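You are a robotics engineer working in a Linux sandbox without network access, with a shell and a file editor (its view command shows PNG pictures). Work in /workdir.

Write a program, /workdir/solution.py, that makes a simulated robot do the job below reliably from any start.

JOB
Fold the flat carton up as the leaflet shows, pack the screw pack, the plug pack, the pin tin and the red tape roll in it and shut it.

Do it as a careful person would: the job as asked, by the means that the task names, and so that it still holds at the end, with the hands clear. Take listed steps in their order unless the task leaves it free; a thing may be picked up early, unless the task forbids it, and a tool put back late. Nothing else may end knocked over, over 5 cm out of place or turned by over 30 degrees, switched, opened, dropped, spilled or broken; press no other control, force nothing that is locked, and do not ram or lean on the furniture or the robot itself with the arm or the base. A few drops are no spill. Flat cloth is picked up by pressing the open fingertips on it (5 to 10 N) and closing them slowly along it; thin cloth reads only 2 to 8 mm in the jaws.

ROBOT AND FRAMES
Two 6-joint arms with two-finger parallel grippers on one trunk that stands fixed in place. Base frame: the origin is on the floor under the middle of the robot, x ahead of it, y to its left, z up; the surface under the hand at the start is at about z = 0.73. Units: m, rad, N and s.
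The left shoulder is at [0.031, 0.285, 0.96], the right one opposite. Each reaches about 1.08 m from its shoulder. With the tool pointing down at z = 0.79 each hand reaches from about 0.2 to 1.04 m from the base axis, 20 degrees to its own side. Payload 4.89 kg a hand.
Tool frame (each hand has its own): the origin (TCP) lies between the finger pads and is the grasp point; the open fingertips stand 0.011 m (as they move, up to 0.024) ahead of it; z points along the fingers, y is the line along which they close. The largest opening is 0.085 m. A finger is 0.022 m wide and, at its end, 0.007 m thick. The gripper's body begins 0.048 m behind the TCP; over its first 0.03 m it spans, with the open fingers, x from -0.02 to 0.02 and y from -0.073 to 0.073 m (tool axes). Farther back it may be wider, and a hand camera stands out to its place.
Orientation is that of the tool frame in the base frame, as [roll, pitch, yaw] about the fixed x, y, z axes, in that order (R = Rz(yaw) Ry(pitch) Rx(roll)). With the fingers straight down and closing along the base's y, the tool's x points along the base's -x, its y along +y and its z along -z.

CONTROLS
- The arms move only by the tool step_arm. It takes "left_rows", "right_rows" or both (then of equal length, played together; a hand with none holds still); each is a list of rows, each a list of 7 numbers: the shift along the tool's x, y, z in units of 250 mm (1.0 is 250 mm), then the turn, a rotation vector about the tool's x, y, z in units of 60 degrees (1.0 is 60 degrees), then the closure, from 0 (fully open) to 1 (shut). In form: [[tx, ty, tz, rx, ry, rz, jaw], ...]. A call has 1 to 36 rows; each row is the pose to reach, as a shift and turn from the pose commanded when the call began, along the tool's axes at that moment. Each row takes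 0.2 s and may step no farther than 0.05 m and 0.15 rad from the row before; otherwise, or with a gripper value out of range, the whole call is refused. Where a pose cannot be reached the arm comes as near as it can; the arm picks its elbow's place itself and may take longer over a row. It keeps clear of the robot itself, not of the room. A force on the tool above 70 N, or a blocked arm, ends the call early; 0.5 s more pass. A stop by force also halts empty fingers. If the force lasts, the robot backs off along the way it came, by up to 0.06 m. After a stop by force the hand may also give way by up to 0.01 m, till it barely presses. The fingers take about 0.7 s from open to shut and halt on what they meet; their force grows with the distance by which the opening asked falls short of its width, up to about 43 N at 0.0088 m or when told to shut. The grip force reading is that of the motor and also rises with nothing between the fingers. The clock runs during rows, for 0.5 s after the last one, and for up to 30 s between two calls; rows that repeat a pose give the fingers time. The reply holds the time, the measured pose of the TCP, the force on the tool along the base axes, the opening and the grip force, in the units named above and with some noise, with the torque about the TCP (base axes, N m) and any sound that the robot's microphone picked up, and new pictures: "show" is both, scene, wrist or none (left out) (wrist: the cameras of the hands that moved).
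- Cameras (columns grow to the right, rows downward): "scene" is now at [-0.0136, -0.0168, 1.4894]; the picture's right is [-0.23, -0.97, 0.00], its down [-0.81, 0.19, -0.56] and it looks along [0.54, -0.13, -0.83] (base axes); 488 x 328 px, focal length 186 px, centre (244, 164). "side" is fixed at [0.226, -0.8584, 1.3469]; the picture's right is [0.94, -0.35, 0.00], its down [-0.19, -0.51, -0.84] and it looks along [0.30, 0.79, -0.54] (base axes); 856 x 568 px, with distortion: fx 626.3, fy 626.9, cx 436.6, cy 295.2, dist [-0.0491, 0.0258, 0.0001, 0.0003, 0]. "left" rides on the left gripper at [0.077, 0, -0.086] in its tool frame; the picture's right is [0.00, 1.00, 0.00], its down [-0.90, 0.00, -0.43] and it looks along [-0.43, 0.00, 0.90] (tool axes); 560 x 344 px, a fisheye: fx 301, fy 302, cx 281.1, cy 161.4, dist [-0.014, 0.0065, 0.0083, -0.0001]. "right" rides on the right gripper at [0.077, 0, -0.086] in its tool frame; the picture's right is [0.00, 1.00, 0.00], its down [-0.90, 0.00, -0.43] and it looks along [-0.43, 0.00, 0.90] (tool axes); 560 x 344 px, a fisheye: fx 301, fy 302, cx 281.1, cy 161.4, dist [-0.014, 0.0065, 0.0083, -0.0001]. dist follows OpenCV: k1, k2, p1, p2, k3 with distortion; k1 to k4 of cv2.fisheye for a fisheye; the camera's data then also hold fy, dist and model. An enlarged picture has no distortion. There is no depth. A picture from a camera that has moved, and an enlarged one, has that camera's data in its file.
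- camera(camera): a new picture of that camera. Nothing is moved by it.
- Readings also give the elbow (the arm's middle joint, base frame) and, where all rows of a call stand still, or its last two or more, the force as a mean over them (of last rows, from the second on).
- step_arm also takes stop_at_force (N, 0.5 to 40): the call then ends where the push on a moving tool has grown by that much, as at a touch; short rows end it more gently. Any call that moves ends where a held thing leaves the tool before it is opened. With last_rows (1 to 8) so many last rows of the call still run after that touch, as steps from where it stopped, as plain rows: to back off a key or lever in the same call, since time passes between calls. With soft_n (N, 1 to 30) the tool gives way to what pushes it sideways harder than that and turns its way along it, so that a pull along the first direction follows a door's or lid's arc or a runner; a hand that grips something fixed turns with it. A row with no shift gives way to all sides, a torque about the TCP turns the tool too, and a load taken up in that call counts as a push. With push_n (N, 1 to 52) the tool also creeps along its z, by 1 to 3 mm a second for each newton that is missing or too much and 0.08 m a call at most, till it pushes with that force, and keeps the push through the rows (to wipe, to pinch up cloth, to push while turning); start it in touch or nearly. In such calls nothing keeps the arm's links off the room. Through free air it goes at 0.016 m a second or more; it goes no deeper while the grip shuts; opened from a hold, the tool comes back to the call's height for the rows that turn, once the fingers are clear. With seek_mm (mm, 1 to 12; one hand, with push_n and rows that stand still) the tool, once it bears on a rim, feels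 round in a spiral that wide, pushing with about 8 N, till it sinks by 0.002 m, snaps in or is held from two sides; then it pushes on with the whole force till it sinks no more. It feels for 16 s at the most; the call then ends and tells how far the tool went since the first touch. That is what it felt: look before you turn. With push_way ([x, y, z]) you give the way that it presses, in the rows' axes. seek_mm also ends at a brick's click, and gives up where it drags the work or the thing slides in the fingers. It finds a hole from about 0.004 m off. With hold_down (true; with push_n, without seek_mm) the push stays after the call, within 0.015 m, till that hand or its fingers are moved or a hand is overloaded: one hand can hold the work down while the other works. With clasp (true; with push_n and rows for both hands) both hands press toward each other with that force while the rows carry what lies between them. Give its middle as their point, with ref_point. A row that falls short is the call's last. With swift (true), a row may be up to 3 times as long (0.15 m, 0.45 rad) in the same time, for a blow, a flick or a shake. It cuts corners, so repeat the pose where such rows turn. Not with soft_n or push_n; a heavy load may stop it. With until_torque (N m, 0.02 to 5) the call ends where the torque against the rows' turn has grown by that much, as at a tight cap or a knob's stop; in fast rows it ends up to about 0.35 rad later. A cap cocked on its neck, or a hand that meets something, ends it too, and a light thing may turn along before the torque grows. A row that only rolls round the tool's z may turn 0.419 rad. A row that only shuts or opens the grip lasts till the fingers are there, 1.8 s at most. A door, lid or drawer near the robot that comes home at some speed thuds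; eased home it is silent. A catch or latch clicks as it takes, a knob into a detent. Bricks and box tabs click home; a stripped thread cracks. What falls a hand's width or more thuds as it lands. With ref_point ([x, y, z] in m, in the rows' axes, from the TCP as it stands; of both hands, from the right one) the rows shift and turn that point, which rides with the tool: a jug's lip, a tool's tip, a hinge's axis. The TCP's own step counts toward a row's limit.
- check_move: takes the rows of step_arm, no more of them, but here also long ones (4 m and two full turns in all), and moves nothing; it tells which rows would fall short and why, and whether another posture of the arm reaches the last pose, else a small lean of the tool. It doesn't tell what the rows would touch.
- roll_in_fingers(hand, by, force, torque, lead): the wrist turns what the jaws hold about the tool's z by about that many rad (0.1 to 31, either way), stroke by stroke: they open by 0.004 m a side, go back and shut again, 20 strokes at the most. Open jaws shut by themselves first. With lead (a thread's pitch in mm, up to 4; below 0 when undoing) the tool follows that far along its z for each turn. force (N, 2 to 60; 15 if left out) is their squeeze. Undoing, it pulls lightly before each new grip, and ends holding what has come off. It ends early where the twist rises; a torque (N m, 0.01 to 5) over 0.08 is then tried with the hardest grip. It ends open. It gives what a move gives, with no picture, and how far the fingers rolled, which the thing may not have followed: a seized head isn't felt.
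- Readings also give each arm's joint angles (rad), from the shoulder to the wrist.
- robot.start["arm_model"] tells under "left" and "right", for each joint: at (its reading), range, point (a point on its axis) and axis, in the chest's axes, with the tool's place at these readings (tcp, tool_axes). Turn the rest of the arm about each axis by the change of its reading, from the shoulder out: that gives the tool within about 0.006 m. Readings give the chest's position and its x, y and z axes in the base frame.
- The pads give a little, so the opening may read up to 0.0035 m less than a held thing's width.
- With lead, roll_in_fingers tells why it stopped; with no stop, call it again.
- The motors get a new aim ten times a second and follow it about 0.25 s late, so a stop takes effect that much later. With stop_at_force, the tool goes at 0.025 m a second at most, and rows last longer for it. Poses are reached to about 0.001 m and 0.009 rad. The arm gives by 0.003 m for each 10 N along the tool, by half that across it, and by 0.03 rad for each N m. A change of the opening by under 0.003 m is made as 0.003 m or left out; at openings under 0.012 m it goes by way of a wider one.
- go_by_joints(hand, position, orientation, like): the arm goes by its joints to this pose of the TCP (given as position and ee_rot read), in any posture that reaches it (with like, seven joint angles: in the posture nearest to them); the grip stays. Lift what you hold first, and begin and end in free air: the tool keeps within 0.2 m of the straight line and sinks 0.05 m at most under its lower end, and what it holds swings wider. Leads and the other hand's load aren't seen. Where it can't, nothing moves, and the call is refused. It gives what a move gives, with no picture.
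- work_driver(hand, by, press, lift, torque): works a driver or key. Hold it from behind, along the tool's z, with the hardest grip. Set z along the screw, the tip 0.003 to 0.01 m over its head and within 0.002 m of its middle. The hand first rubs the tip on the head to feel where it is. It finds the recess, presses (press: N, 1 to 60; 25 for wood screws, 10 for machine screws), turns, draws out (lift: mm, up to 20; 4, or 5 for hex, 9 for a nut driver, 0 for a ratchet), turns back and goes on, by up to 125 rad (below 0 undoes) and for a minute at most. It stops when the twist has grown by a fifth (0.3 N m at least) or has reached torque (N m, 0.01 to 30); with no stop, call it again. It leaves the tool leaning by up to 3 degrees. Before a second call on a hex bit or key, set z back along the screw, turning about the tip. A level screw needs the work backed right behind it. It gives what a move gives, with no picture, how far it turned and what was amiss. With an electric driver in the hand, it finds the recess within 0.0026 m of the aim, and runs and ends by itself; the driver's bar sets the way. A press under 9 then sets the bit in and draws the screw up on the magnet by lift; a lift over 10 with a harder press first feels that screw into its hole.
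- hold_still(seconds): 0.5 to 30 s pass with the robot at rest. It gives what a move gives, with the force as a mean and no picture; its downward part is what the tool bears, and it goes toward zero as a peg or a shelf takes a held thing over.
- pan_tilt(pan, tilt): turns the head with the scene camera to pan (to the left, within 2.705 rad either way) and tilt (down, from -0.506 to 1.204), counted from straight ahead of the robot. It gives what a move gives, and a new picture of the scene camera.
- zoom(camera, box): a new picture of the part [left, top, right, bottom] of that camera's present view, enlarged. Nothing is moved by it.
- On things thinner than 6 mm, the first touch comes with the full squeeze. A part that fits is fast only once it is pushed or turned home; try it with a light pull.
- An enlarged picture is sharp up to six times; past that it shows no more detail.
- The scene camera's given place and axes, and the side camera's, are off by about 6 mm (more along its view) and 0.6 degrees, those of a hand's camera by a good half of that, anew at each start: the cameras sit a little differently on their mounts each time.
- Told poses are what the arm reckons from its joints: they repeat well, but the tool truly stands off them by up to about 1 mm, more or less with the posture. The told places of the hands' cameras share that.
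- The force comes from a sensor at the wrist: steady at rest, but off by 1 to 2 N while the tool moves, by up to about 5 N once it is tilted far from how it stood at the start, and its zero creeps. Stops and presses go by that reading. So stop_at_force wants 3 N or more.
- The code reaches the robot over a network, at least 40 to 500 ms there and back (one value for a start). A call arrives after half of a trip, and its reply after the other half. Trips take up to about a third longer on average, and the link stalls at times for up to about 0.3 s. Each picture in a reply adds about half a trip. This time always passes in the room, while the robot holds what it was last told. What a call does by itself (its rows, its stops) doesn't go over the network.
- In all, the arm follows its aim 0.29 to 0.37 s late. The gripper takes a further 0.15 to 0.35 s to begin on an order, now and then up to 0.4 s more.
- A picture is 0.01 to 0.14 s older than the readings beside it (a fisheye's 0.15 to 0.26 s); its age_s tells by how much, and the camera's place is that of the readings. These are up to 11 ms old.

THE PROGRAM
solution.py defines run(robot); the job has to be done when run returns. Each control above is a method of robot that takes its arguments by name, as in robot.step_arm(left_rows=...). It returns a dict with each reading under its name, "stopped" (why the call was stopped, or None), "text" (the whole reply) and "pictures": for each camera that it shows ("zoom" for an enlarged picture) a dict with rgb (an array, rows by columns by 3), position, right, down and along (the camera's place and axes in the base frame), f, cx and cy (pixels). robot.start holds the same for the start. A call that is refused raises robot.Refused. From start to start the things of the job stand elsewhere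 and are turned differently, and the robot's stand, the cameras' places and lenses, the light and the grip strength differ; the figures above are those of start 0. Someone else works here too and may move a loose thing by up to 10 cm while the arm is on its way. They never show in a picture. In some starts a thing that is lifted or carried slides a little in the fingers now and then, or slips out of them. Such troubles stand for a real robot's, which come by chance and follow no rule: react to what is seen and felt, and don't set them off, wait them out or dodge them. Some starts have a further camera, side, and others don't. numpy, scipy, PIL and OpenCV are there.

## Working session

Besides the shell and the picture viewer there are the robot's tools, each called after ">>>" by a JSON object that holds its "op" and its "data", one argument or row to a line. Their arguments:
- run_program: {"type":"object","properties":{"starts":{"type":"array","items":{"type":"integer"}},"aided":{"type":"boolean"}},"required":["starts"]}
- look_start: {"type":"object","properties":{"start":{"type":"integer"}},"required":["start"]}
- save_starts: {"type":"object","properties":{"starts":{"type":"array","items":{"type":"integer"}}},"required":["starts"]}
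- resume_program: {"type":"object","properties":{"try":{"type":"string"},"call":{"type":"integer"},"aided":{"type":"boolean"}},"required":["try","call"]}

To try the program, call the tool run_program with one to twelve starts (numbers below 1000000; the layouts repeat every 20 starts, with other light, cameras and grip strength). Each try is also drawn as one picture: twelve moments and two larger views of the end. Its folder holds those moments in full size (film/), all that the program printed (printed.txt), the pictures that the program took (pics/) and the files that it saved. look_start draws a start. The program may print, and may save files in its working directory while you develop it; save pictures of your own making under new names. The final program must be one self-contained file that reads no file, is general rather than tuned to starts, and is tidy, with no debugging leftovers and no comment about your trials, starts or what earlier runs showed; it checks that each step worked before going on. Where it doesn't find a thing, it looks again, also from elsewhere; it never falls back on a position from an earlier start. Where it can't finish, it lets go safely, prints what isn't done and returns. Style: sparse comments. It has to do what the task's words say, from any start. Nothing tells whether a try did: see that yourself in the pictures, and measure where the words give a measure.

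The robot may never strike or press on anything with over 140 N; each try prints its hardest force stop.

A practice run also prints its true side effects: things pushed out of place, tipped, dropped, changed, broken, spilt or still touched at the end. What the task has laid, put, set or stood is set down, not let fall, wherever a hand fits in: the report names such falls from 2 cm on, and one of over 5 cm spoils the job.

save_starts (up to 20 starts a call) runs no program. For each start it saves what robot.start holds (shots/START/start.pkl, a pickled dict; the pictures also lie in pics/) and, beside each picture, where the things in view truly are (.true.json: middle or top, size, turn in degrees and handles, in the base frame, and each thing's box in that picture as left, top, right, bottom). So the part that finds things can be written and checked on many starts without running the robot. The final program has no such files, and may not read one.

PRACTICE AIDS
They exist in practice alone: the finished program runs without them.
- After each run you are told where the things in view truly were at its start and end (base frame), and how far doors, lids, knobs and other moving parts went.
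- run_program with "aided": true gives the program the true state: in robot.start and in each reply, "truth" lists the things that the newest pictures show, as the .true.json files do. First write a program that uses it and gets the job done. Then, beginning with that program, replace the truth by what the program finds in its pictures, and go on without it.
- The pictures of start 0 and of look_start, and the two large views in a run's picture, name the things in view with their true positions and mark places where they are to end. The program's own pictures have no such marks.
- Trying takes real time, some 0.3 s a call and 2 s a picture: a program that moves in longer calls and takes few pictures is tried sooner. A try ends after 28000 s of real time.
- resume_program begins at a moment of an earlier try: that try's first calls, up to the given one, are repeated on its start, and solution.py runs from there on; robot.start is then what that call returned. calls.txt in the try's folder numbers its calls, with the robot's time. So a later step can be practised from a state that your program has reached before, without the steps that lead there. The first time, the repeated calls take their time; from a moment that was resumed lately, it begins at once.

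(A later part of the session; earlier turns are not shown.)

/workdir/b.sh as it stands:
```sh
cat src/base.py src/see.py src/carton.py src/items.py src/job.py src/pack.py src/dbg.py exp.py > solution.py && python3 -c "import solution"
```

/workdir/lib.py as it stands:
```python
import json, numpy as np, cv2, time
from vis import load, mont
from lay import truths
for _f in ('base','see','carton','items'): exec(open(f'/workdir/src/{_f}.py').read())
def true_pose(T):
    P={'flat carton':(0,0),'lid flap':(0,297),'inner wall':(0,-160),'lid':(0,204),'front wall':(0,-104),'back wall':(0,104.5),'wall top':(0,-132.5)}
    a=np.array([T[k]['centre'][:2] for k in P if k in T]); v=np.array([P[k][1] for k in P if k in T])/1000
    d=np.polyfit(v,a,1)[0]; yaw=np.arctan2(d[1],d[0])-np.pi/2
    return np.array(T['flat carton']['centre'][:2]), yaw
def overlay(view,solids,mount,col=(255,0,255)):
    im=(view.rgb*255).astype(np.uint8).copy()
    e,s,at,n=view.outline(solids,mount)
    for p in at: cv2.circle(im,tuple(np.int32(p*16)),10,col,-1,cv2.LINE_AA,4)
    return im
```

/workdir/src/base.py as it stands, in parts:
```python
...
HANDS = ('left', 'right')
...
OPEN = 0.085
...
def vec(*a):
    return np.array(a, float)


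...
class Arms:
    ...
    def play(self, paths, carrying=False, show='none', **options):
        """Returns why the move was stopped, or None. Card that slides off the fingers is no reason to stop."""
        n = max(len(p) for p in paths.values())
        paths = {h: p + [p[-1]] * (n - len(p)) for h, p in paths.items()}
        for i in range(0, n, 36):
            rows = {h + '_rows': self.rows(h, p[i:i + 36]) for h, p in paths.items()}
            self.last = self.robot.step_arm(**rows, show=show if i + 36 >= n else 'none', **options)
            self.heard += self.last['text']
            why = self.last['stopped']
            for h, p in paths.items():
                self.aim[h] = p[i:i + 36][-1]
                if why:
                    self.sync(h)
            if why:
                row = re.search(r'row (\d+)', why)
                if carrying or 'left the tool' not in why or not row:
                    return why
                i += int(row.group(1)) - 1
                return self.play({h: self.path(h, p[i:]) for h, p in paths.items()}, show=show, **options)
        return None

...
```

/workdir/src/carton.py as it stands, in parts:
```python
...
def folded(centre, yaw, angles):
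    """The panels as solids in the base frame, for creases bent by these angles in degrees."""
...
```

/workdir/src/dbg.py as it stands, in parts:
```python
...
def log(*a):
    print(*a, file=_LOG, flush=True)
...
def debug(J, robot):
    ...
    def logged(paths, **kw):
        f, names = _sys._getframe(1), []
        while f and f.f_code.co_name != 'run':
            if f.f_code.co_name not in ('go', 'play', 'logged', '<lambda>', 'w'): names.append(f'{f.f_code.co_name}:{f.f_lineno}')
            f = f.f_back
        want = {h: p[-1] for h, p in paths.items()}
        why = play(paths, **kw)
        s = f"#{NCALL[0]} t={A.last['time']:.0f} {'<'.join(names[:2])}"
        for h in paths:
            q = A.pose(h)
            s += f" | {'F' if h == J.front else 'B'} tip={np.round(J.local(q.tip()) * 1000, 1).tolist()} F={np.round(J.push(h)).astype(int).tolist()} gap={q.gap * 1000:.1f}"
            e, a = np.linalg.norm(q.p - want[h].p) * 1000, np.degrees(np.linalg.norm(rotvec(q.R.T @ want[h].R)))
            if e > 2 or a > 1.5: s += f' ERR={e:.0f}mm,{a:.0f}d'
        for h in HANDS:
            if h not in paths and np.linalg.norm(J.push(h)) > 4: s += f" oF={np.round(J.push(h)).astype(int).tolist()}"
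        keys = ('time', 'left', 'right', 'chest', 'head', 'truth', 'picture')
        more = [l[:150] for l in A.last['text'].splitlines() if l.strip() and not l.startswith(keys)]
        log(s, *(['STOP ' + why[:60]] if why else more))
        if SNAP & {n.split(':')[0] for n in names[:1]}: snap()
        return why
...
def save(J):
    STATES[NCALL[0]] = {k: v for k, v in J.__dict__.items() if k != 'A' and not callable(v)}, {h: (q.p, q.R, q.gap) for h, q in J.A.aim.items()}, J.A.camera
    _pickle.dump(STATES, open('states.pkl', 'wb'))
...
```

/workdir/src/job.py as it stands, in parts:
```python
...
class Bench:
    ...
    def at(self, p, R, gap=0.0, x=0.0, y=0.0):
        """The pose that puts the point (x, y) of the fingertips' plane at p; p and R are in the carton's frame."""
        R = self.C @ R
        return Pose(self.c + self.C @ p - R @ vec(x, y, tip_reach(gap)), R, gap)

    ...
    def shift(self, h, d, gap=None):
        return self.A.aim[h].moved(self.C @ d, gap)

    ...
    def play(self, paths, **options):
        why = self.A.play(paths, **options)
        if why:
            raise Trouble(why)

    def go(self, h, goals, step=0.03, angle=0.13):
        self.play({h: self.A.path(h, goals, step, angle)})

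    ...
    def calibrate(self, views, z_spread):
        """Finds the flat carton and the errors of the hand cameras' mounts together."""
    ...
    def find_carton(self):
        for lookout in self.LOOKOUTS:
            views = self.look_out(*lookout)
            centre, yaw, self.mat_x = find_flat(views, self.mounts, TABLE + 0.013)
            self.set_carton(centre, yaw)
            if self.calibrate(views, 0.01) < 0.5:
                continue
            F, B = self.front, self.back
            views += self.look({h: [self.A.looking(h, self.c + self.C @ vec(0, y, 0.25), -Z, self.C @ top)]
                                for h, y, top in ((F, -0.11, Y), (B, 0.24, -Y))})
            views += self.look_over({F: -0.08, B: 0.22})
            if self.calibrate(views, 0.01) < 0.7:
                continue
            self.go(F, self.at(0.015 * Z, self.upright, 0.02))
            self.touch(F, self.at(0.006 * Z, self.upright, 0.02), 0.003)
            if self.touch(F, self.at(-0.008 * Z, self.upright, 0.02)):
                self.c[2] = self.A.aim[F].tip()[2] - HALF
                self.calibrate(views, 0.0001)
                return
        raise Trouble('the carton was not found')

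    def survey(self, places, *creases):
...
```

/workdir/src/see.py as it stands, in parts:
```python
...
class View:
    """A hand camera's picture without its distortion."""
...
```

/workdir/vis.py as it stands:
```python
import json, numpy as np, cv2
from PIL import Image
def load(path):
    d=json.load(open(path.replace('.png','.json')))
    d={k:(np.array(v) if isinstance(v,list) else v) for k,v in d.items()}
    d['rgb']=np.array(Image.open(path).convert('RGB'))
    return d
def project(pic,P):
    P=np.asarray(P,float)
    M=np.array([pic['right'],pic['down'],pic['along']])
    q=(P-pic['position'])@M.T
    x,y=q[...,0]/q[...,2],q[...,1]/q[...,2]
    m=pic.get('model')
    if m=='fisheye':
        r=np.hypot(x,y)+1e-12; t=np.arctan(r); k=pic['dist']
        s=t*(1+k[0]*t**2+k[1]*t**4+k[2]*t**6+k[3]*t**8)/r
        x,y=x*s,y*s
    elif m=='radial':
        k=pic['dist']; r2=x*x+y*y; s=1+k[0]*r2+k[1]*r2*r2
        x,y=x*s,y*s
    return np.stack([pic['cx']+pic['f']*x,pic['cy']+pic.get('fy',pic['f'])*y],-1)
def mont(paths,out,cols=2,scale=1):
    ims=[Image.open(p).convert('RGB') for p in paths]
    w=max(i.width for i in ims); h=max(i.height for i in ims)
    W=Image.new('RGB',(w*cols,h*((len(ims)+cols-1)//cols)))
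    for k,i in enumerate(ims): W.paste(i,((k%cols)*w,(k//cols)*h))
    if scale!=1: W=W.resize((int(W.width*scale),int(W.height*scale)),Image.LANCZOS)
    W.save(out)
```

>>> {"op": "run_program", "data": {
  "starts": [0,1,2],
  "aided": true
}}

```text
start 0: the program crashed; ended at 22 s after 7 calls; force stops 1, the hardest at 70 N; side effects: flat box is still touched; picture: runs/040_start0/film.png
truly, at the start (base frame, m): flat carton middle [0.435, -0.019, 0.743], turned 179.0 degrees; screw pack middle [0.62, 0.257, 0.749], turned -106.0 degrees; flat carton inside top [0.435, -0.021, 0.745], turned 179.0 degrees; plug pack middle [0.53, 0.293, 0.752], turned -166.0 degrees; pin tin middle [0.56, -0.468, 0.751], turned -23.0 degrees; red tape roll middle [0.435, -0.402, 0.751], turned -80.0 degrees; flat carton inner wall middle [0.438, 0.142, 0.743], turned to 0.0 degrees (shut 90.0, open 0.0); flat carton left front ear middle [0.549, 0.084, 0.743], turned to -0.0 degrees (shut 90.0, open 0.0); flat carton wall top middle [0.438, 0.114, 0.743], turned to 0.0 degrees (shut 90.0, open 0.0); flat carton left lid wing middle [0.532, -0.227, 0.743], turned to 0.0 degrees (shut 90.0, open 0.0); flat carton front wall middle [0.437, 0.085, 0.743], turned to -0.0 degrees (shut 90.0, open 0.0); flat carton left side middle [0.547, -0.021, 0.743], turned to 0.0 degrees (shut 90.0, open 0.0); flat carton lid flap middle [0.429, -0.317, 0.743], turned to 0.0 degrees (shut 90.0, open 0.0); flat carton leaflet middle [0.75, -0.027, 0.863], turned -88.0 degrees; flat carton right front ear middle [0.326, 0.088, 0.743], turned to -0.0 degrees (shut 90.0, open 0.0); flat carton left back ear middle [0.544, -0.125, 0.743], turned to 0.0 degrees (shut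 90.0, open 0.0)
truly, at the end (base frame, m): flat carton middle [0.435, -0.019, 0.743], turned 179.0 degrees; screw pack middle [0.62, 0.257, 0.749], turned -106.0 degrees; flat carton inside top [0.435, -0.02, 0.745], turned 179.0 degrees; plug pack middle [0.53, 0.293, 0.752], turned -166.0 degrees; pin tin middle [0.56, -0.468, 0.751], turned -23.0 degrees; red tape roll middle [0.435, -0.402, 0.751], turned -80.0 degrees; flat carton board middle [0.444, -0.091, 0.736], turned -91.0 degrees; flat carton front wall middle [0.438, 0.086, 0.743], turned to 0.0 degrees (shut 90.0, open 0.0); flat carton back wall middle [0.433, -0.123, 0.743], turned to 0.0 degrees (shut 90.0, open 0.0); flat carton left side middle [0.547, -0.021, 0.744], turned to 0.1 degrees (shut 90.0, open 0.0); flat carton right side middle [0.324, -0.016, 0.744], turned to 0.2 degrees (shut 90.0, open 0.0); flat carton wall top middle [0.438, 0.114, 0.744], turned to 0.0 degrees (shut 90.0, open 0.0); flat carton left back ear middle [0.545, -0.125, 0.744], turned to 0.2 degrees (shut 90.0, open 0.0); flat carton left front ear middle [0.549, 0.084, 0.744], turned to -0.0 degrees (shut 90.0, open 0.0); flat carton right back ear middle [0.322, -0.12, 0.744], turned to 0.3 degrees (shut 90.0, open 0.0); flat carton right front ear middle [0.326, 0.089, 0.744], turned to -0.0 degrees (shut 90.0, open 0.0)
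truly, parts that move: flat carton inner wall turns from 90 (shut) to 0 (open) degrees: 0 at the start, 0 to 0 on the way, 0 at the end; flat carton left front ear turns from 90 (shut) to 0 (open) degrees: -0 at the start, -0 to -0 on the way, -0 at the end; flat carton wall top turns from 90 (shut) to 0 (open) degrees: 0 at the start, 0 to 0 on the way, 0 at the end; flat carton left lid wing turns from 90 (shut) to 0 (open) degrees: 0 at the start, 0 to 0 on the way, 0 at the end; flat carton front wall turns from 90 (shut) to 0 (open) degrees: -0 at the start, -0 to -0 on the way, 0 at the end; flat carton left side turns from 90 (shut) to 0 (open) degrees: 0 at the start, 0 to 0.1 on the way, 0.1 at the end; flat carton lid flap turns from 90 (shut) to 0 (open) degrees: 0 at the start, 0 to 0 on the way, 0 at the end; flat carton right front ear turns from 90 (shut) to 0 (open) degrees: -0 at the start, -0 to -0 on the way, -0 at the end
Traceback (most recent call last):
  File "solution.py", line 877, in run
    J.hold_down(B, 0.025*Y, 32)
    ~~~~~~~~~~~^^^^^^^^^^^^^^^^
  File "solution.py", line 537, in hold_down
    self.go(h, [self.at(p + 0.14 * Z + 0.05 * out, R), self.at(p + 0.015 * Z, R)])
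    ~~~~~~~^^^^^^^^^^^^^^^^^^^^^^^^^^^^^^^^^^^^^^^^^^^^^^^^^^^^^^^^^^^^^^^^^^^^^^^
  File "solution.py", line 457, in go
    self.play({h: self.A.path(h, goals, step, angle)})
    ~~~~~~~~~^^^^^^^^^^^^^^^^^^^^^^^^^^^^^^^^^^^^^^^^^
  File "solution.py", line 454, in play
    raise Trouble(why)
<run_path>.Trouble: stopped in row 17 (right hand): the force on the tool passed its limit at 70 N (the readings are from after the stop) (hand on the other arm); the commanded pose is now the measured one

start 1: the program crashed; ended at 23 s after 7 calls; force stops 1, the hardest at 70 N; side effects: flat box is still touched; picture: runs/040_start1/film.png
truly, at the start (base frame, m): flat carton middle [0.537, 0.037, 0.743], turned -179.0 degrees; screw pack middle [0.795, 0.207, 0.75], turned -44.0 degrees; flat carton inside top [0.537, 0.036, 0.745], turned -179.0 degrees; plug pack middle [0.703, 0.329, 0.748], turned 63.0 degrees; pin tin middle [0.752, -0.28, 0.751], turned 30.0 degrees; red tape roll middle [0.772, -0.354, 0.751], turned 178.0 degrees; flat carton lid middle [0.542, -0.166, 0.743], turned to 0.0 degrees (shut 90.0, open 0.0); flat carton lid flap middle [0.545, -0.26, 0.743], turned to 0.0 degrees (shut 90.0, open 0.0); flat carton right lid wing middle [0.441, -0.171, 0.743], turned to -0.0 degrees (shut 90.0, open 0.0); flat carton left lid wing middle [0.644, -0.166, 0.743], turned to 0.0 degrees (shut 90.0, open 0.0); flat carton back wall middle [0.54, -0.067, 0.743], turned to 0.0 degrees (shut 90.0, open 0.0); flat carton right back ear middle [0.428, -0.069, 0.743], turned to -0.0 degrees (shut 90.0, open 0.0); flat carton board middle [0.63, -0.088, 0.736], turned -90.0 degrees; flat carton left back ear middle [0.651, -0.063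, 0.743], turned to 0.0 degrees (shut 90.0, open 0.0); flat carton inner wall middle [0.533, 0.198, 0.743], turned to 0.0 degrees (shut 90.0, open 0.0); flat carton left front ear middle [0.646, 0.145, 0.743], turned to -0.0 degrees (shut 90.0, open 0.0)
truly, at the end (base frame, m): flat carton middle [0.537, 0.038, 0.743], turned -179.0 degrees; screw pack middle [0.795, 0.207, 0.75], turned -44.0 degrees; flat carton inside top [0.537, 0.036, 0.745], turned -179.0 degrees; plug pack middle [0.703, 0.329, 0.748], turned 63.0 degrees; pin tin middle [0.752, -0.28, 0.751], turned 30.0 degrees; red tape roll middle [0.772, -0.354, 0.751], turned 178.0 degrees; flat carton front wall middle [0.535, 0.142, 0.743], turned to 0.0 degrees (shut 90.0, open 0.0); flat carton back wall middle [0.54, -0.066, 0.744], turned to 0.1 degrees (shut 90.0, open 0.0); flat carton left side middle [0.649, 0.041, 0.744], turned to 0.1 degrees (shut 90.0, open 0.0); flat carton right side middle [0.426, 0.035, 0.743], turned to -0.0 degrees (shut 90.0, open 0.0); flat carton wall top middle [0.534, 0.17, 0.744], turned to -0.0 degrees (shut 90.0, open 0.0); flat carton left back ear middle [0.651, -0.063, 0.744], turned to 0.2 degrees (shut 90.0, open 0.0); flat carton right back ear middle [0.429, -0.069, 0.743], turned to -0.0 degrees (shut 90.0, open 0.0); flat carton left front ear middle [0.646, 0.146, 0.744], turned to -0.0 degrees (shut 90.0, open 0.0); flat carton right front ear middle [0.423, 0.14, 0.743], turned to -0.0 degrees (shut 90.0, open 0.0); flat carton board middle [0.63, -0.088, 0.736], turned -90.0 degrees
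truly, parts that move: flat carton lid turns from 90 (shut) to 0 (open) degrees: 0 at the start, 0 to 0 on the way, 0 at the end; flat carton lid flap turns from 90 (shut) to 0 (open) degrees: 0 at the start, 0 to 0 on the way, 0 at the end; flat carton right lid wing turns from 90 (shut) to 0 (open) degrees: -0 at the start, -0 to -0 on the way, -0 at the end; flat carton left lid wing turns from 90 (shut) to 0 (open) degrees: 0 at the start, 0 to 0 on the way, 0 at the end; flat carton back wall turns from 90 (shut) to 0 (open) degrees: 0 at the start, 0 to 0.1 on the way, 0.1 at the end; flat carton right back ear turns from 90 (shut) to 0 (open) degrees: -0 at the start, -0 to -0 on the way, -0 at the end; flat carton left back ear turns from 90 (shut) to 0 (open) degrees: 0 at the start, 0 to 0.2 on the way, 0.2 at the end; flat carton inner wall turns from 90 (shut) to 0 (open) degrees: 0 at the start, 0 to 0 on the way, 0 at the end
Traceback (most recent call last):
  File "solution.py", line 877, in run
    J.hold_down(B, 0.025*Y, 32)
    ~~~~~~~~~~~^^^^^^^^^^^^^^^^
  File "solution.py", line 537, in hold_down
    self.go(h, [self.at(p + 0.14 * Z + 0.05 * out, R), self.at(p + 0.015 * Z, R)])
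    ~~~~~~~^^^^^^^^^^^^^^^^^^^^^^^^^^^^^^^^^^^^^^^^^^^^^^^^^^^^^^^^^^^^^^^^^^^^^^^
  File "solution.py", line 457, in go
    self.play({h: self.A.path(h, goals, step, angle)})
    ~~~~~~~~~^^^^^^^^^^^^^^^^^^^^^^^^^^^^^^^^^^^^^^^^^
  File "solution.py", line 454, in play
    raise Trouble(why)
<run_path>.Trouble: stopped in row 17 (right hand): the force on the tool passed its limit at 70 N (the readings are from after the stop) (hand on the other arm); the commanded pose is now the measured one

start 2: the program crashed; ended at 25 s after 7 calls; force stops 1, the hardest at 70 N; side effects: flat box is still touched; picture: runs/040_start2/film.png
truly, at the start (base frame, m): flat carton middle [0.423, -0.034, 0.743], turned -14.0 degrees; screw pack middle [0.49, 0.412, 0.752], turned 10.0 degrees; flat carton inside top [0.424, -0.033, 0.745], turned -14.0 degrees; plug pack middle [0.37, 0.332, 0.752], turned 11.0 degrees; pin tin middle [0.424, -0.284, 0.751], turned -162.0 degrees; red tape roll middle [0.579, -0.179, 0.751], turned 10.0 degrees; flat carton right front ear middle [0.505, -0.164, 0.743], turned to -0.0 degrees (shut 90.0, open 0.0); flat carton leaflet middle [0.783, 0.046, 0.863], turned -90.0 degrees; flat carton right side middle [0.531, -0.062, 0.743], turned to 0.0 degrees (shut 90.0, open 0.0); flat carton lid flap middle [0.498, 0.254, 0.743], turned to 0.0 degrees (shut 90.0, open 0.0); flat carton right lid wing middle [0.573, 0.14, 0.743], turned to 0.0 degrees (shut 90.0, open 0.0); flat carton right back ear middle [0.557, 0.038, 0.743], turned to 0.0 degrees (shut 90.0, open 0.0); flat carton lid middle [0.474, 0.163, 0.743], turned to 0.0 degrees (shut 90.0, open 0.0); flat carton wall top middle [0.39, -0.163, 0.743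], turned to -0.0 degrees (shut 90.0, open 0.0); flat carton front wall middle [0.397, -0.135, 0.743], turned to -0.0 degrees (shut 90.0, open 0.0); flat carton inner wall middle [0.383, -0.19, 0.743], turned to 0.0 degrees (shut 90.0, open 0.0)
truly, at the end (base frame, m): flat carton middle [0.423, -0.034, 0.743], turned -14.0 degrees; screw pack middle [0.49, 0.412, 0.752], turned 10.0 degrees; flat carton inside top [0.424, -0.033, 0.745], turned -14.0 degrees; plug pack middle [0.37, 0.332, 0.752], turned 11.0 degrees; pin tin middle [0.424, -0.284, 0.751], turned -162.0 degrees; red tape roll middle [0.579, -0.179, 0.751], turned 10.0 degrees; flat carton board middle [0.451, 0.017, 0.736], turned -89.0 degrees; flat carton back wall middle [0.449, 0.067, 0.744], turned to 0.1 degrees (shut 90.0, open 0.0); flat carton front wall middle [0.397, -0.135, 0.744], turned to 0.0 degrees (shut 90.0, open 0.0); flat carton right side middle [0.531, -0.062, 0.744], turned to 0.1 degrees (shut 90.0, open 0.0); flat carton left side middle [0.315, -0.006, 0.744], turned to 0.1 degrees (shut 90.0, open 0.0); flat carton wall top middle [0.39, -0.163, 0.744], turned to -0.0 degrees (shut 90.0, open 0.0); flat carton right back ear middle [0.557, 0.038, 0.744], turned to 0.2 degrees (shut 90.0, open 0.0); flat carton left back ear middle [0.341, 0.094, 0.744], turned to 0.1 degrees (shut 90.0, open 0.0); flat carton right front ear middle [0.505, -0.164, 0.744], turned to 0.0 degrees (shut 90.0, open 0.0); flat carton left front ear middle [0.289, -0.108, 0.744], turned to 0.0 degrees (shut 90.0, open 0.0)
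truly, parts that move: flat carton right front ear turns from 90 (shut) to 0 (open) degrees: -0 at the start, -0 to -0 on the way, 0 at the end; flat carton right side turns from 90 (shut) to 0 (open) degrees: 0 at the start, 0 to 0.1 on the way, 0.1 at the end; flat carton lid flap turns from 90 (shut) to 0 (open) degrees: 0 at the start, 0 to 0 on the way, 0 at the end; flat carton right lid wing turns from 90 (shut) to 0 (open) degrees: 0 at the start, 0 to 0 on the way, 0 at the end; flat carton right back ear turns from 90 (shut) to 0 (open) degrees: 0 at the start, 0 to 0.2 on the way, 0.2 at the end; flat carton lid turns from 90 (shut) to 0 (open) degrees: 0 at the start, 0 to 0 on the way, 0 at the end; flat carton wall top turns from 90 (shut) to 0 (open) degrees: -0 at the start, -0 to -0 on the way, -0 at the end; flat carton front wall turns from 90 (shut) to 0 (open) degrees: -0 at the start, -0 to -0 on the way, 0 at the end
Traceback (most recent call last):
  File "solution.py", line 877, in run
    J.hold_down(B, 0.025*Y, 32)
    ~~~~~~~~~~~^^^^^^^^^^^^^^^^
  File "solution.py", line 537, in hold_down
    self.go(h, [self.at(p + 0.14 * Z + 0.05 * out, R), self.at(p + 0.015 * Z, R)])
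    ~~~~~~~^^^^^^^^^^^^^^^^^^^^^^^^^^^^^^^^^^^^^^^^^^^^^^^^^^^^^^^^^^^^^^^^^^^^^^^
  File "solution.py", line 457, in go
    self.play({h: self.A.path(h, goals, step, angle)})
    ~~~~~~~~~^^^^^^^^^^^^^^^^^^^^^^^^^^^^^^^^^^^^^^^^^
  File "solution.py", line 454, in play
    raise Trouble(why)
<run_path>.Trouble: stopped in row 17 (left hand): the force on the tool passed its limit at 70 N (the readings are from after the stop) (hand on the other arm); the commanded pose is now the measured one
```

```bash
cd /workdir && cat runs/040_start0/log.txt | cut -c1-220; grep found runs/040_start[12]/log.txt; python3 - <<'E'
s=open('src/job.py').read()
s=s.replace('''                self.calibrate(views, 0.0001)
                return
''','''                self.calibrate(views, 0.0001)
                self.go(F, [self.shift(F, 0.05 * Z), self.at(vec(0, -0.12, 0.14), self.upright, OPEN)])
                return
''')
open('src/job.py','w').write(s)
s=open('src/dbg.py').read()
s=s.replace('''        why = play(paths, **kw)
''','''        n = max(len(p) for p in paths.values())
        clear = min(apart(*[paths[h][min(i, len(paths[h]) - 1)] if h in paths else A.aim[h] for h in HANDS]) for i in range(n))
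        why = play(paths, **kw)
''').replace('''        keys = ('time',''','''        if clear < 0.02: s += f' CLEAR={clear * 1000:.0f}'
        keys = ('time',''')
s+='''def balls(q):
    w = q.gap / 2
    b = [(0, s * (w + 0.004), z, 0.012) for s in (1, -1) for z in (0.005, -0.015)] + [(0, s * (0.02 + 0.7 * w), -0.055, 0.022) for s in (1, -1)]
    b += [(0, 0, z, 0.042) for z in (-0.1, -0.14, -0.18, -0.22)] + [(0, 0, -0.26, 0.06), (0.077, 0, -0.095, 0.025)]
    b = np.array(b); return b[:, :3] @ q.R.T + q.p, b[:, 3]
def apart(a, b):
    (p, r), (q, s) = balls(a), balls(b)
    return (np.linalg.norm(p[:, None] - q[None], axis=2) - r[:, None] - s[None]).min()
def guarded(f):
    def run(robot):
        try: f(robot)
        except Exception as e:
            import traceback; log(traceback.format_exc()); print('FAIL', repr(e)[:100])
    return run
'''
open('src/dbg.py','w').write(s)
s=open('exp.py').read(); open('exp.py','w').write('@guarded\n'+s)
E
sh b.sh
```

```text
#1 t=3 look:476<look_out:482 | F tip=[-48.5, -169.7, 320.4] F=[2, -1, 0] gap=85.0 | B tip=[-47.1, 169.2, 320.0] F=[1, 0, 0] gap=85.0
#2 t=8 look:476<find_carton:509 | F tip=[-0.9, -137.8, 130.1] F=[1, -1, 1] gap=85.0 | B tip=[0.0, 265.9, 130.1] F=[1, 0, -1] gap=85.0
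#3 t=12 look:476<look_over:488 | F tip=[28.4, -79.6, 159.9] F=[0, 0, 0] gap=85.0 | B tip=[30.0, 219.4, 158.2] F=[0, 0, 0] gap=85.0
#4 t=15 find_carton:514 | F tip=[0.7, 0.1, 13.9] F=[0, 0, 0] gap=20.5
#5 t=16 touch:462<find_carton:515 | F tip=[-0.7, 0.1, 6.0] F=[0, 0, 0] gap=20.5
#6 t=18 touch:462<find_carton:516 | F tip=[-0.5, -0.1, 4.2] F=[0, 0, 0] gap=20.5 ERR=12mm,0d STOP stopped in row 5 (left hand): the force on the tool changed 
found true-est=(-0.1,-0.7,0.1)  [np.float64(0.9687964338781575)] [ 0.43487132 -0.01967275  0.74397345] 0.4480000000000005
#7 t=22 hold_down:537 | B tip=[-0.2, 58.4, 98.8] F=[0, -1, -2] gap=0.0 ERR=90mm,1d STOP stopped in row 17 (right hand): the force on the tool passed
runs/040_start1/log.txt:found true-est=(0.6,0.1,-0.5)  [np.float64(0.868828297715549)] [0.53762516 0.03715861 0.74339712] 0.6280000000000007
runs/040_start2/log.txt:found true-est=(-0.5,-0.4,0.5)  [np.float64(0.9720965309200603)] [ 0.42353688 -0.03375853  0.7425605 ] 0.4520000000000005
```

>>> {"op": "run_program", "data": {
  "starts": [0,1],
  "aided": true
}}

```text
start 0: the program ran to its end; ended at 461 s after 212 calls; force stops 0; side effects: none; picture: runs/041_start0/film.png
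truly, at the start (base frame, m): flat carton middle [0.435, -0.019, 0.743], turned 179.0 degrees; screw pack middle [0.62, 0.257, 0.749], turned -106.0 degrees; flat carton inside top [0.435, -0.021, 0.745], turned 179.0 degrees; plug pack middle [0.53, 0.293, 0.752], turned -166.0 degrees; pin tin middle [0.56, -0.468, 0.751], turned -23.0 degrees; red tape roll middle [0.435, -0.402, 0.751], turned -80.0 degrees; flat carton inner wall middle [0.438, 0.142, 0.743], turned to 0.0 degrees (shut 90.0, open 0.0); flat carton left front ear middle [0.549, 0.084, 0.743], turned to -0.0 degrees (shut 90.0, open 0.0); flat carton wall top middle [0.438, 0.114, 0.743], turned to 0.0 degrees (shut 90.0, open 0.0); flat carton left lid wing middle [0.532, -0.227, 0.743], turned to 0.0 degrees (shut 90.0, open 0.0); flat carton front wall middle [0.437, 0.085, 0.743], turned to -0.0 degrees (shut 90.0, open 0.0); flat carton left side middle [0.547, -0.021, 0.743], turned to 0.0 degrees (shut 90.0, open 0.0); flat carton lid flap middle [0.429, -0.317, 0.743], turned to 0.0 degrees (shut 90.0, open 0.0); flat carton leaflet middle [0.75, -0.027, 0.863], turned -88.0 degrees; flat carton right front ear middle [0.326, 0.088, 0.743], turned to -0.0 degrees (shut 90.0, open 0.0); flat carton left back ear middle [0.544, -0.125, 0.743], turned to 0.0 degrees (shut 90.0, open 0.0)
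truly, at the end (base frame, m): flat carton middle [0.437, -0.022, 0.743], turned 179.0 degrees; screw pack middle [0.624, 0.257, 0.748], turned -101.0 degrees; flat carton inside top [0.437, -0.023, 0.745], turned 179.0 degrees; plug pack middle [0.53, 0.294, 0.752], turned -166.0 degrees; pin tin middle [0.56, -0.468, 0.751], turned -23.0 degrees; red tape roll middle [0.435, -0.401, 0.751], turned -81.0 degrees; flat carton wall top middle [0.439, 0.054, 0.794], turned to 90.1 degrees (shut 90.0, open 0.0); flat carton back wall middle [0.436, -0.102, 0.769], turned to 87.6 degrees (shut 90.0, open 0.0); flat carton front wall middle [0.439, 0.058, 0.769], turned to 89.4 degrees (shut 90.0, open 0.0); flat carton right back ear middle [0.378, -0.096, 0.768], turned to 90.0 degrees (shut 90.0, open 0.0); flat carton right front ear middle [0.382, 0.055, 0.768], turned to 89.6 degrees (shut 90.0, open 0.0); flat carton inner wall middle [0.439, 0.051, 0.769], turned to 89.1 degrees (shut 90.0, open 0.0); flat carton lid flap middle [0.438, 0.046, 0.77], turned to 86.1 degrees (shut 90.0, open 0.0); flat carton left front ear middle [0.495, 0.053, 0.768], turned to 89.6 degrees (shut 90.0, open 0.0); flat carton left back ear middle [0.494, -0.098, 0.768], turned to 90.3 degrees (shut 90.0, open 0.0); flat carton lid middle [0.437, -0.029, 0.792], turned to 93.6 degrees (shut 90.0, open 0.0)
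truly, parts that move: flat carton inner wall turns from 90 (shut) to 0 (open) degrees: 0 at the start, 0 to 111.6 on the way, 89.1 at the end; flat carton left front ear turns from 90 (shut) to 0 (open) degrees: -0 at the start, -71.6 to 155.7 on the way, 89.6 at the end; flat carton wall top turns from 90 (shut) to 0 (open) degrees: 0 at the start, 0 to 98.4 on the way, 90.1 at the end; flat carton left lid wing turns from 90 (shut) to 0 (open) degrees: 0 at the start, 0 to 157.3 on the way, 93.1 at the end; flat carton front wall turns from 90 (shut) to 0 (open) degrees: -0 at the start, -0.1 to 90.8 on the way, 89.4 at the end; flat carton left side turns from 90 (shut) to 0 (open) degrees: 0 at the start, 0 to 158.7 on the way, 90.7 at the end; flat carton lid flap turns from 90 (shut) to 0 (open) degrees: 0 at the start, -1.3 to 116.2 on the way, 86.1 at the end; flat carton right front ear turns from 90 (shut) to 0 (open) degrees: -0 at the start, -71.5 to 156.7 on the way, 89.6 at the end

start 1: the program ran to its end; ended at 456 s after 214 calls; force stops 0; side effects: none; picture: runs/041_start1/film.png
truly, at the start (base frame, m): flat carton middle [0.537, 0.037, 0.743], turned -179.0 degrees; screw pack middle [0.795, 0.207, 0.75], turned -44.0 degrees; flat carton inside top [0.537, 0.036, 0.745], turned -179.0 degrees; plug pack middle [0.703, 0.329, 0.748], turned 63.0 degrees; pin tin middle [0.752, -0.28, 0.751], turned 30.0 degrees; red tape roll middle [0.772, -0.354, 0.751], turned 178.0 degrees; flat carton lid middle [0.542, -0.166, 0.743], turned to 0.0 degrees (shut 90.0, open 0.0); flat carton lid flap middle [0.545, -0.26, 0.743], turned to 0.0 degrees (shut 90.0, open 0.0); flat carton right lid wing middle [0.441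, -0.171, 0.743], turned to -0.0 degrees (shut 90.0, open 0.0); flat carton left lid wing middle [0.644, -0.166, 0.743], turned to 0.0 degrees (shut 90.0, open 0.0); flat carton back wall middle [0.54, -0.067, 0.743], turned to 0.0 degrees (shut 90.0, open 0.0); flat carton right back ear middle [0.428, -0.069, 0.743], turned to -0.0 degrees (shut 90.0, open 0.0); flat carton board middle [0.63, -0.088, 0.736], turned -90.0 degrees; flat carton left back ear middle [0.651, -0.063, 0.743], turned to 0.0 degrees (shut 90.0, open 0.0); flat carton inner wall middle [0.533, 0.198, 0.743], turned to 0.0 degrees (shut 90.0, open 0.0); flat carton left front ear middle [0.646, 0.145, 0.743], turned to -0.0 degrees (shut 90.0, open 0.0)
truly, at the end (base frame, m): flat carton middle [0.537, 0.043, 0.743], turned -177.0 degrees; screw pack middle [0.798, 0.207, 0.75], turned -44.0 degrees; flat carton inside top [0.538, 0.041, 0.745], turned -177.0 degrees; plug pack middle [0.703, 0.332, 0.748], turned 65.0 degrees; pin tin middle [0.752, -0.28, 0.751], turned 30.0 degrees; red tape roll middle [0.772, -0.354, 0.751], turned 178.0 degrees; flat carton lid middle [0.542, -0.062, 0.856], turned to 44.4 degrees (shut 90.0, open 0.0); flat carton right lid wing middle [0.441, -0.066, 0.859], turned to -0.0 degrees (shut 90.0, open 0.0); flat carton lid flap middle [0.541, -0.038, 0.94], turned to 54.7 degrees (shut 90.0, open 0.0); flat carton wall top middle [0.534, 0.119, 0.793], turned to 91.0 degrees (shut 90.0, open 0.0); flat carton front wall middle [0.534, 0.122, 0.769], turned to 89.4 degrees (shut 90.0, open 0.0); flat carton left lid wing middle [0.643, -0.057, 0.859], turned to 0.0 degrees (shut 90.0, open 0.0); flat carton right front ear middle [0.477, 0.116, 0.768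], turned to 89.6 degrees (shut 90.0, open 0.0); flat carton inner wall middle [0.534, 0.115, 0.769], turned to 88.2 degrees (shut 90.0, open 0.0); flat carton back wall middle [0.542, -0.052, 0.763], turned to 50.2 degrees (shut 90.0, open 0.0); flat carton left front ear middle [0.591, 0.122, 0.768], turned to 89.6 degrees (shut 90.0, open 0.0)
truly, parts that move: flat carton lid turns from 90 (shut) to 0 (open) degrees: 0 at the start, -1 to 77.6 on the way, 44.4 at the end; flat carton lid flap turns from 90 (shut) to 0 (open) degrees: 0 at the start, -3.4 to 98.6 on the way, 54.7 at the end; flat carton right lid wing turns from 90 (shut) to 0 (open) degrees: -0 at the start, -0 to -0 on the way, -0 at the end; flat carton left lid wing turns from 90 (shut) to 0 (open) degrees: 0 at the start, 0 to 0 on the way, 0 at the end; flat carton back wall turns from 90 (shut) to 0 (open) degrees: 0 at the start, 0 to 90.6 on the way, 50.2 at the end; flat carton right back ear turns from 90 (shut) to 0 (open) degrees: -0 at the start, -69.6 to 159.3 on the way, 92.9 at the end; flat carton left back ear turns from 90 (shut) to 0 (open) degrees: 0 at the start, -69.4 to 161.3 on the way, 93.7 at the end; flat carton inner wall turns from 90 (shut) to 0 (open) degrees: 0 at the start, 0 to 109.3 on the way, 88.2 at the end
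FAIL Trouble('the carton is not seen as it should be')
```

```bash
cd /workdir; grep -A1 SURVEY runs/041_start0/log.txt | grep -v '^--' | cut -c1-200; echo; grep -n "" runs/041_start1/log.txt | sed -n '/raise_back/,$p' | cut -d: -f2- | head -60 | cut -c1-210
```

```text
   SURVEY moved=(0.4,-0.1,0.0) share=0.77  
           true-est=(-0.5,-0.6,0.1) 
   SURVEY moved=(1.1,-0.4,0.5) share=0.77 s-=95 fe-=-37 be-=-40 
           true-est=(-0.6,-0.3,-0.4) s-=94 fe-=-39 be-=-39
   SURVEY moved=(-2.4,-0.1,-0.6) share=0.77 s-=95 fe-=-38 be-=-40 s+=95 fe+=-39 be+=-40 
           true-est=(-0.2,-0.2,0.2) s+=94 fe+=-39 be+=-39 s-=94 fe-=-39 be-=-39
   SURVEY moved=(-1.0,0.9,-0.1) share=0.81 s-=90 fe-=85 be-=-39 s+=92 fe+=85 be+=-42 
           true-est=(-0.2,-0.1,0.3) s+=89 fe+=81 be+=-39 s-=88 fe-=80 be-=-39
   SURVEY moved=(-0.4,0.6,0.0) share=0.82 s-=86 fe-=85 be-=-39 s+=91 fe+=85 be+=-42 fr=43 to=1 in=2 
           true-est=(0.3,-0.7,0.3) fr=42 s+=86 fe+=82 be+=-39 s-=85 fe-=89 be-=-39
   SURVEY moved=(0.3,-0.4,0.1) share=0.89 s-=92 fe-=85 be-=-38 s+=90 fe+=85 be+=-39 fr=90 to=91 in=90 
           true-est=(-0.0,-0.3,0.2) fr=90 to=93 in=86 s+=90 fe+=90 be+=-39 s-=90 fe-=90 be-=-39
   SURVEY moved=(-0.2,1.1,0.0) share=0.84 s-=92 fe-=85 be-=85 s+=90 fe+=85 be+=85 fr=90 to=91 in=90 
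           true-est=(0.2,-1.4,0.1) fr=90 to=93 in=87 s+=91 fe+=90 be+=94 s-=91 fe-=90 be-=95
   SURVEY moved=(0.7,-0.6,0.1) share=0.82 s-=92 fe-=85 be-=85 s+=89 fe+=86 be+=85 fr=90 to=91 in=90 ba=39 li=6 
           true-est=(-0.6,0.2,0.0) fr=89 to=92 in=88 ba=40 li=5 s+=91 fe+=90 be+=94 s-=91 fe-=90 be-=95
   SURVEY moved=(0.6,0.3,0.1) share=0.93 s-=92 fe-=85 be-=86 s+=89 fe+=86 be+=85 fr=89 to=91 in=90 ba=40 li=6 w-=95 w+=95 
           true-est=(-0.2,-0.2,-0.0) fr=89 to=92 in=88 ba=40 li=6 s+=91 fe+=90 be+=93 w+=96 s-=91 fe-=90 be-=94 w-=93
   SURVEY moved=(-1.0,-0.3,0.1) share=0.76 s-=92 fe-=85 be-=86 s+=89 fe+=86 be+=85 fr=89 to=91 in=90 ba=37 li=9 w-=100 w+=95 fl=21 
           true-est=(-0.2,0.2,-0.1) fr=89 to=90 in=89 ba=40 fl=57 s+=91 fe+=90 be+=93 w+=96 s-=91 fe-=90 be-=94 w-=93
   SURVEY moved=(-0.6,1.4,-0.0) share=0.84 s-=92 fe-=85 be-=85 s+=91 fe+=85 be+=85 fr=90 to=91 in=90 ba=89 li=90 w-=100 w+=95 fl=88 
           true-est=(0.4,-0.2,-0.1) fr=89 to=90 in=89 ba=88 li=94 fl=86 s+=91 fe+=90 be+=90 w+=96 s-=91 fe-=90 be-=90 w-=93

#132 t=290 raise_back:695 | B tip=[-1.4, 333.7, 215.8] F=[-3, 1, -2] gap=70.4
      snap #133 true-est=(0.7,0.2,0.1) fr=90 to=94 in=86 s+=91 fe+=90 be+=93 s-=90 fe-=90 be-=94
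#134 t=291 raise_back:696 | F tip=[-0.3, -85.5, 19.9] F=[0, -1, 0] gap=9.5
      snap #135 true-est=(0.2,-8.7,0.1) tilt24 fr=90 to=94 in=86 s+=91 fe+=90 be+=93 s-=90 fe-=90 be-=94
#136 t=294 raise_back:697 | B tip=[-0.8, 266.2, 143.8] F=[-3, 2, -3] gap=70.4
      snap #137 true-est=(0.3,-7.7,0.1) tilt24 fr=90 to=94 in=86 s+=91 fe+=90 be+=93 s-=90 fe-=90 be-=94
#138 t=296 raise_back:699 | F tip=[-0.6, -75.6, 19.8] F=[0, 0, -1] gap=9.5 | B tip=[-0.6, 231.5, 152.0] F=[-2, 0, -1] gap=29.9
      snap #139 true-est=(-0.3,0.3,0.1) tilt1 fr=90 to=94 in=86 li=13 fl=2 s+=91 fe+=90 be+=93 s-=90 fe-=90 be-=94
#140 t=298 raise_back:701 | B tip=[-0.0, 206.5, 127.3] F=[-2, 1, -2] gap=24.5
      snap #141 true-est=(-0.3,0.3,0.1) fr=90 to=94 in=87 li=21 s+=91 fe+=90 be+=93 s-=90 fe-=90 be-=94
#142 t=300 raise_back:702 | B tip=[0.1, 208.0, 127.0] F=[-2, -2, -1] gap=3.6
      snap #143 true-est=(-0.3,-0.7,0.1) tilt1 fr=90 to=94 in=87 li=17 fl=-3 s+=91 fe+=90 be+=93 s-=90 fe-=90 be-=94
#144 t=303 raise_back:705 | B tip=[-0.0, 80.4, 181.0] F=[-1, -2, -1] gap=3.2
      snap #145 true-est=(-0.3,-0.7,0.1) fr=90 to=94 in=87 li=12 fl=-3 s+=91 fe+=90 be+=93 s-=90 fe-=90 be-=94
#147 t=310 raise_back:707 | B tip=[-0.6, 210.3, 125.4] F=[-1, 0, -4] gap=2.7 ERR=2mm,0d
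      snap #148 true-est=(-0.3,-0.7,0.1) fr=90 to=94 in=87 li=9 s+=91 fe+=90 be+=93 s-=90 fe-=90 be-=94
#149 t=312 grip:465<let_go_front:675 | F tip=[-0.6, -76.4, 20.8] F=[0, 0, 0] gap=30.4
#150 t=313 let_go_front:676 | F tip=[0.0, -75.8, 100.4] F=[-1, 1, 1] gap=30.4 oF=[-2, 2, -3]
#151 t=315 look:476<look_over:488 | F tip=[29.7, -102.4, 159.9] F=[0, 0, 0] gap=84.8
   SURVEY moved=(0.3,-1.4,0.5) share=0.63 s-=91 fe-=86 be-=40 s+=90 fe+=86 be+=85 fr=89 to=91 in=90 ba=56 li=7 
           true-est=(1.3,-0.5,-0.4) fr=89 to=92 in=87 ba=37 li=9 s+=91 fe+=90 be+=93 s-=90 fe-=90 be-=94
#152 t=321 fold_wing:723 | F tip=[-107.0, 192.0, 127.9] F=[-1, 0, 0] gap=0.0 ERR=2mm,0d
#154 t=330 fold_wing:724 | F tip=[-53.1, 129.4, 119.6] F=[0, -1, 1] gap=0.0
#156 t=341 fold_wing:726 | F tip=[-103.6, 126.8, 230.7] F=[0, 0, 1] gap=0.0
#157 t=344 fold_wing:723 | F tip=[108.7, 190.6, 128.4] F=[-1, 0, 0] gap=0.0 oF=[-3, 2, -2]
#159 t=353 fold_wing:724 | F tip=[54.2, 128.8, 119.4] F=[0, 0, 1] gap=0.0
#161 t=365 fold_wing:726 | F tip=[104.5, 125.8, 231.6] F=[0, 0, 0] gap=0.0
#162 t=369 look:476<look_over:488 | F tip=[28.9, -100.9, 158.7] F=[-1, 0, 0] gap=85.0
   SURVEY moved=(0.2,0.2,-0.3) share=0.70 s-=91 fe-=86 be-=40 s+=90 fe+=86 be+=85 fr=89 to=91 in=90 ba=54 li=6 w-=55 w+=30 
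           true-est=(0.2,-0.6,-0.1) fr=89 to=92 in=87 ba=37 li=8 s+=91 fe+=90 be+=93 s-=90 fe-=90 be-=94
#163 t=372 hold_front:669 | F tip=[-0.4, -75.5, 22.5] F=[0, 0, 0] gap=34.8
#164 t=374 hold_front:670 | F tip=[-0.3, -75.9, 20.2] F=[-1, 3, 0] gap=9.5 oF=[-2, 0, -3]
#165 t=376 grip:465<fold_flap:736 | B tip=[-0.1, 211.1, 123.7] F=[-2, 2, -2] gap=13.9
#166 t=377 fold_flap:737 | B tip=[-0.4, 187.8, 174.2] F=[-1, 1, -1] gap=13.9
      snap #167 true-est=(1.2,0.3,-0.1) fr=90 to=92 in=88 ba=37 li=9 s+=91 fe+=90 be+=93 s-=90 fe-=90 be-=94
#168 t=379 fold_flap:738 | B tip=[-0.5, 187.9, 174.2] F=[-2, 1, -1] gap=2.7
      snap #169 true-est=(1.2,0.3,-0.1) fr=90 to=92 in=88 ba=37 li=10 s+=91 fe+=90 be+=93 s-=90 fe-=90 be-=94
#170 t=384 fold_flap:739 | B tip=[-0.1, 227.5, 129.1] F=[3, 0, 4] gap=2.7 ERR=14mm,13d CLEAR=-47
      snap #171 true-est=(1.2,0.3,-0.1) fr=90 to=92 in=88 ba=37 li=9 fl=98 s+=91 fe+=90 be+=93 s-=90 fe-=90 be-=94
#172 t=387 fold_flap:740 | B tip=[-0.3, 202.8, 176.6] F=[1, 4, 4] gap=3.2 ERR=18mm,13d oF=[-1, -3, -5] CLEAR=-49
      snap #173 true-est=(0.4,3.4,-0.1) tilt4 fr=90 to=93 in=88 ba=37 li=7 fl=41 s+=91 fe+=90 be+=93 s-=90 fe-=90 be-=94
#174 t=388 fold_flap:741 | B tip=[-0.2, 198.3, 241.8] F=[0, 1, 1] gap=60.9 ERR=31mm,13d
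      snap #175 true-est=(1.2,0.3,-0.1) fr=90 to=92 in=89 ba=37 li=7 fl=41 s+=91 fe+=90 be+=93 s-=90 fe-=90 be-=94
#176 t=391 grip:465<let_go_front:675 | F tip=[-0.5, -75.5, 21.1] F=[0, 0, 0] gap=30.4
#177 t=392 let_go_front:676 | F tip=[-0.2, -75.2, 101.1] F=[-1, 0, 0] gap=30.4
#178 t=395 look:476<look_over:488 | F tip=[28.6, -121.2, 159.7] F=[-1, 0, 0] gap=85.0 | B tip=[29.1, 254.5, 163.3] F=[-1, 1, 0] gap=85.0 ERR=7mm,13d
   SURVEY moved=(0.2,1.0,-0.5) share=0.48 s-=91 fe-=86 be-=40 s+=91 fe+=86 be+=85 fr=88 to=91 in=90 ba=50 li=9 w-=55 w+=29 fl=0 
           true-est=(1.0,-0.7,0.5) fr=89 to=90 in=89 ba=37 li=7 fl=41 s+=91 fe+=90 be+=93 s-=90 fe-=90 be-=94
#179 t=400 hold_down:538<lower_lid:758 | F tip=[-0.3, -75.4, 64.8] F=[0, -1, 1] gap=0.0
#180 t=402 touch:462<hold_down:539 | F tip=[-0.3, -75.9, 53.7] F=[0, -1, 0] gap=0.0 ERR=4mm,0d STOP stopped in row 8 (left hand): the force on the tool changed 
#181 t=404 press:548<lower_lid:759 | F tip=[-0.3, -76.5, 52.7] F=[1, 1, -21] gap=0.0 ERR=9mm,0d
#182 t=408 lower_lid:762 | B tip=[0.6, 276.2, 27.3] F=[-2, 2, -3] gap=70.4 oF=[0, 1, -20]
      snap #183 true-est=(1.0,-0.7,0.5) fr=90 to=90 in=89 ba=37 li=7 fl=41 s+=91 fe+=90 be+=93 s-=90 fe-=90 be-=94
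#184 t=412 lower_lid:764 | B tip=[0.6, 189.0, 131.3] F=[-3, 1, -2] gap=70.4 oF=[1, 2, -19]
      snap #185 true-est=(1.0,-0.7,0.5) fr=90 to=90 in=89 ba=37 li=10 fl=41 s+=91 fe+=90 be+=93 s-=90 fe-=90 be-=94
#186 t=415 lower_lid:764 | B tip=[0.3, 90.6, 91.7] F=[-2, 1, -3] gap=70.4 oF=[1, 2, -19]
      snap #187 true-est=(1.0,-0.7,0.5) fr=90 to=90 in=89 ba=89 li=16 fl=41 s+=91 fe+=90 be+=93 s-=90 fe-=90 be-=94
#188 t=417 lower_lid:764 | B tip=[0.3, 73.2, 81.0] F=[-4, 0, -4] gap=70.7 oF=[1, 2, -18]
      snap #189 true-est=(1.0,-0.7,0.5) fr=90 to=90 in=89 ba=91 li=33 fl=41 s+=91 fe+=90 be+=93 s-=90 fe-=90 be-=94
#190 t=420 lower_lid:764 | B tip=[0.5, 56.9, 70.6] F=[-1, -1, -3] gap=70.4 oF=[1, 2, -18]
```

```bash
cd /workdir && ls runs/041_start1 && ls runs/041_start1/pics | grep -v zoom | grep png | tr '\n' ' '; ls runs/041_start0/pics | grep -v zoom | grep png | tr '\n' ' '; grep -c . runs/041_start1/calls.txt; grep -E "ERR=[0-9]+mm,[2-9]|ERR=[0-9]+mm,[0-9][0-9]|CLEAR" runs/041_start0/log.txt | cut -c1-200
```

```text
calls.txt
film
film.png
log.txt
pics
printed.txt
solution.py
states.pkl
000_left.png 000_right.png 000_scene.png 000_side.png 001_left.png 001_right.png 002_left.png 002_right.png 004_left.png 004_right.png 014_left.png 044_left.png 071_left.png 087_left.png 107_left.png 149_left.png 149_right.png 163_right.png 185_left.png 198_left.png 216_left.png 216_right.png 252_left.png 252_right.png 253_left.png 253_right.png 254_left.png 254_right.png 000_left.png 000_right.png 000_scene.png 000_side.png 001_left.png 001_right.png 002_left.png 002_right.png 004_left.png 004_right.png 014_left.png 044_left.png 073_left.png 089_left.png 110_left.png 152_left.png 152_right.png 166_right.png 188_left.png 201_left.png 218_left.png 218_right.png 252_left.png 252_right.png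 214
#96 t=228 lock_front:656 | F tip=[-0.9, -75.3, 7.9] F=[3, -10, -1] gap=11.9 ERR=2mm,3d oF=[1, 0, -34]
#100 t=232 lock_front:656 | F tip=[-0.6, -75.3, 7.5] F=[2, -10, 3] gap=12.5 ERR=2mm,3d oF=[1, 0, -34]
#126 t=268 fold_ear:616 | B tip=[-60.3, 41.2, 8.2] F=[-1, 0, 0] gap=0.0 CLEAR=11
#128 t=277 fold_ear:619 | B tip=[-71.5, 117.8, 88.8] F=[0, 0, 1] gap=0.0 CLEAR=11
#130 t=285 fold_ear:616 | B tip=[58.3, 41.0, 8.2] F=[0, -1, 0] gap=0.0 CLEAR=11
#132 t=294 fold_ear:619 | B tip=[70.3, 117.0, 88.5] F=[-1, 1, 1] gap=0.0 CLEAR=11
#159 t=356 fold_wing:723 | F tip=[103.7, 231.3, 92.8] F=[-8, 3, -19] gap=0.0 ERR=8mm,2d oF=[8, -2, 17] CLEAR=2
#161 t=365 fold_wing:724 | F tip=[52.9, 162.9, 98.5] F=[0, 0, -1] gap=0.0 oF=[4, -2, 0] CLEAR=5
#172 t=396 fold_flap:739 | B tip=[-0.7, 256.7, 80.2] F=[-1, 0, 1] gap=2.6 CLEAR=5
#174 t=399 fold_flap:740 | B tip=[-1.3, 233.9, 129.4] F=[-1, 0, 0] gap=2.6 CLEAR=13
```

```bash
cd /workdir && cat >> lib.py <<'E'
import pickle, glob
def surveys(run):
    """[(call, state, views)]"""
    S=pickle.load(open(f'runs/{run}/states.pkl','rb')); out=[]
    nums=sorted({f.split('/')[-1][:3] for h in HANDS for f in glob.glob(f'runs/{run}/pics/*_{h}.png')})[4:]
    return S,nums
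def views_of(run,n): return [View(load(f'runs/{run}/pics/{n}_{h}.png'),h) for h in HANDS if glob.glob(f'runs/{run}/pics/{n}_{h}.png')]
E
cat > t5.py <<'E'
from lib import *
import sys
run=sys.argv[1]; S,nums=surveys(run); ims=[]
for k in map(int,sys.argv[2:]):
    st=S[sorted(S)[k]][0]
    for v in views_of(run,nums[k]):
        ims.append(overlay(v,folded(st['c'],st['yaw'],st['angles']),st['mounts'][v.hand])[20:500,60:740])
if len(ims)%2: ims.append(ims[0]*0)
cv2.imwrite('pics/m.png',np.vstack([np.hstack(ims[i:i+2]) for i in range(0,len(ims),2)])[:,:,::-1])
E
python3 t5.py 041_start1 7 && cp pics/m.png pics/a.png && python3 t5.py 041_start0 7 8 9 10 && python3 -c "
from PIL import Image
a=Image.open('pics/a.png');b=Image.open('pics/m.png');b.paste(a.crop((0,0,680,480)),(0,0));b.save('pics/m.png')"
```

```text
(no output)
```

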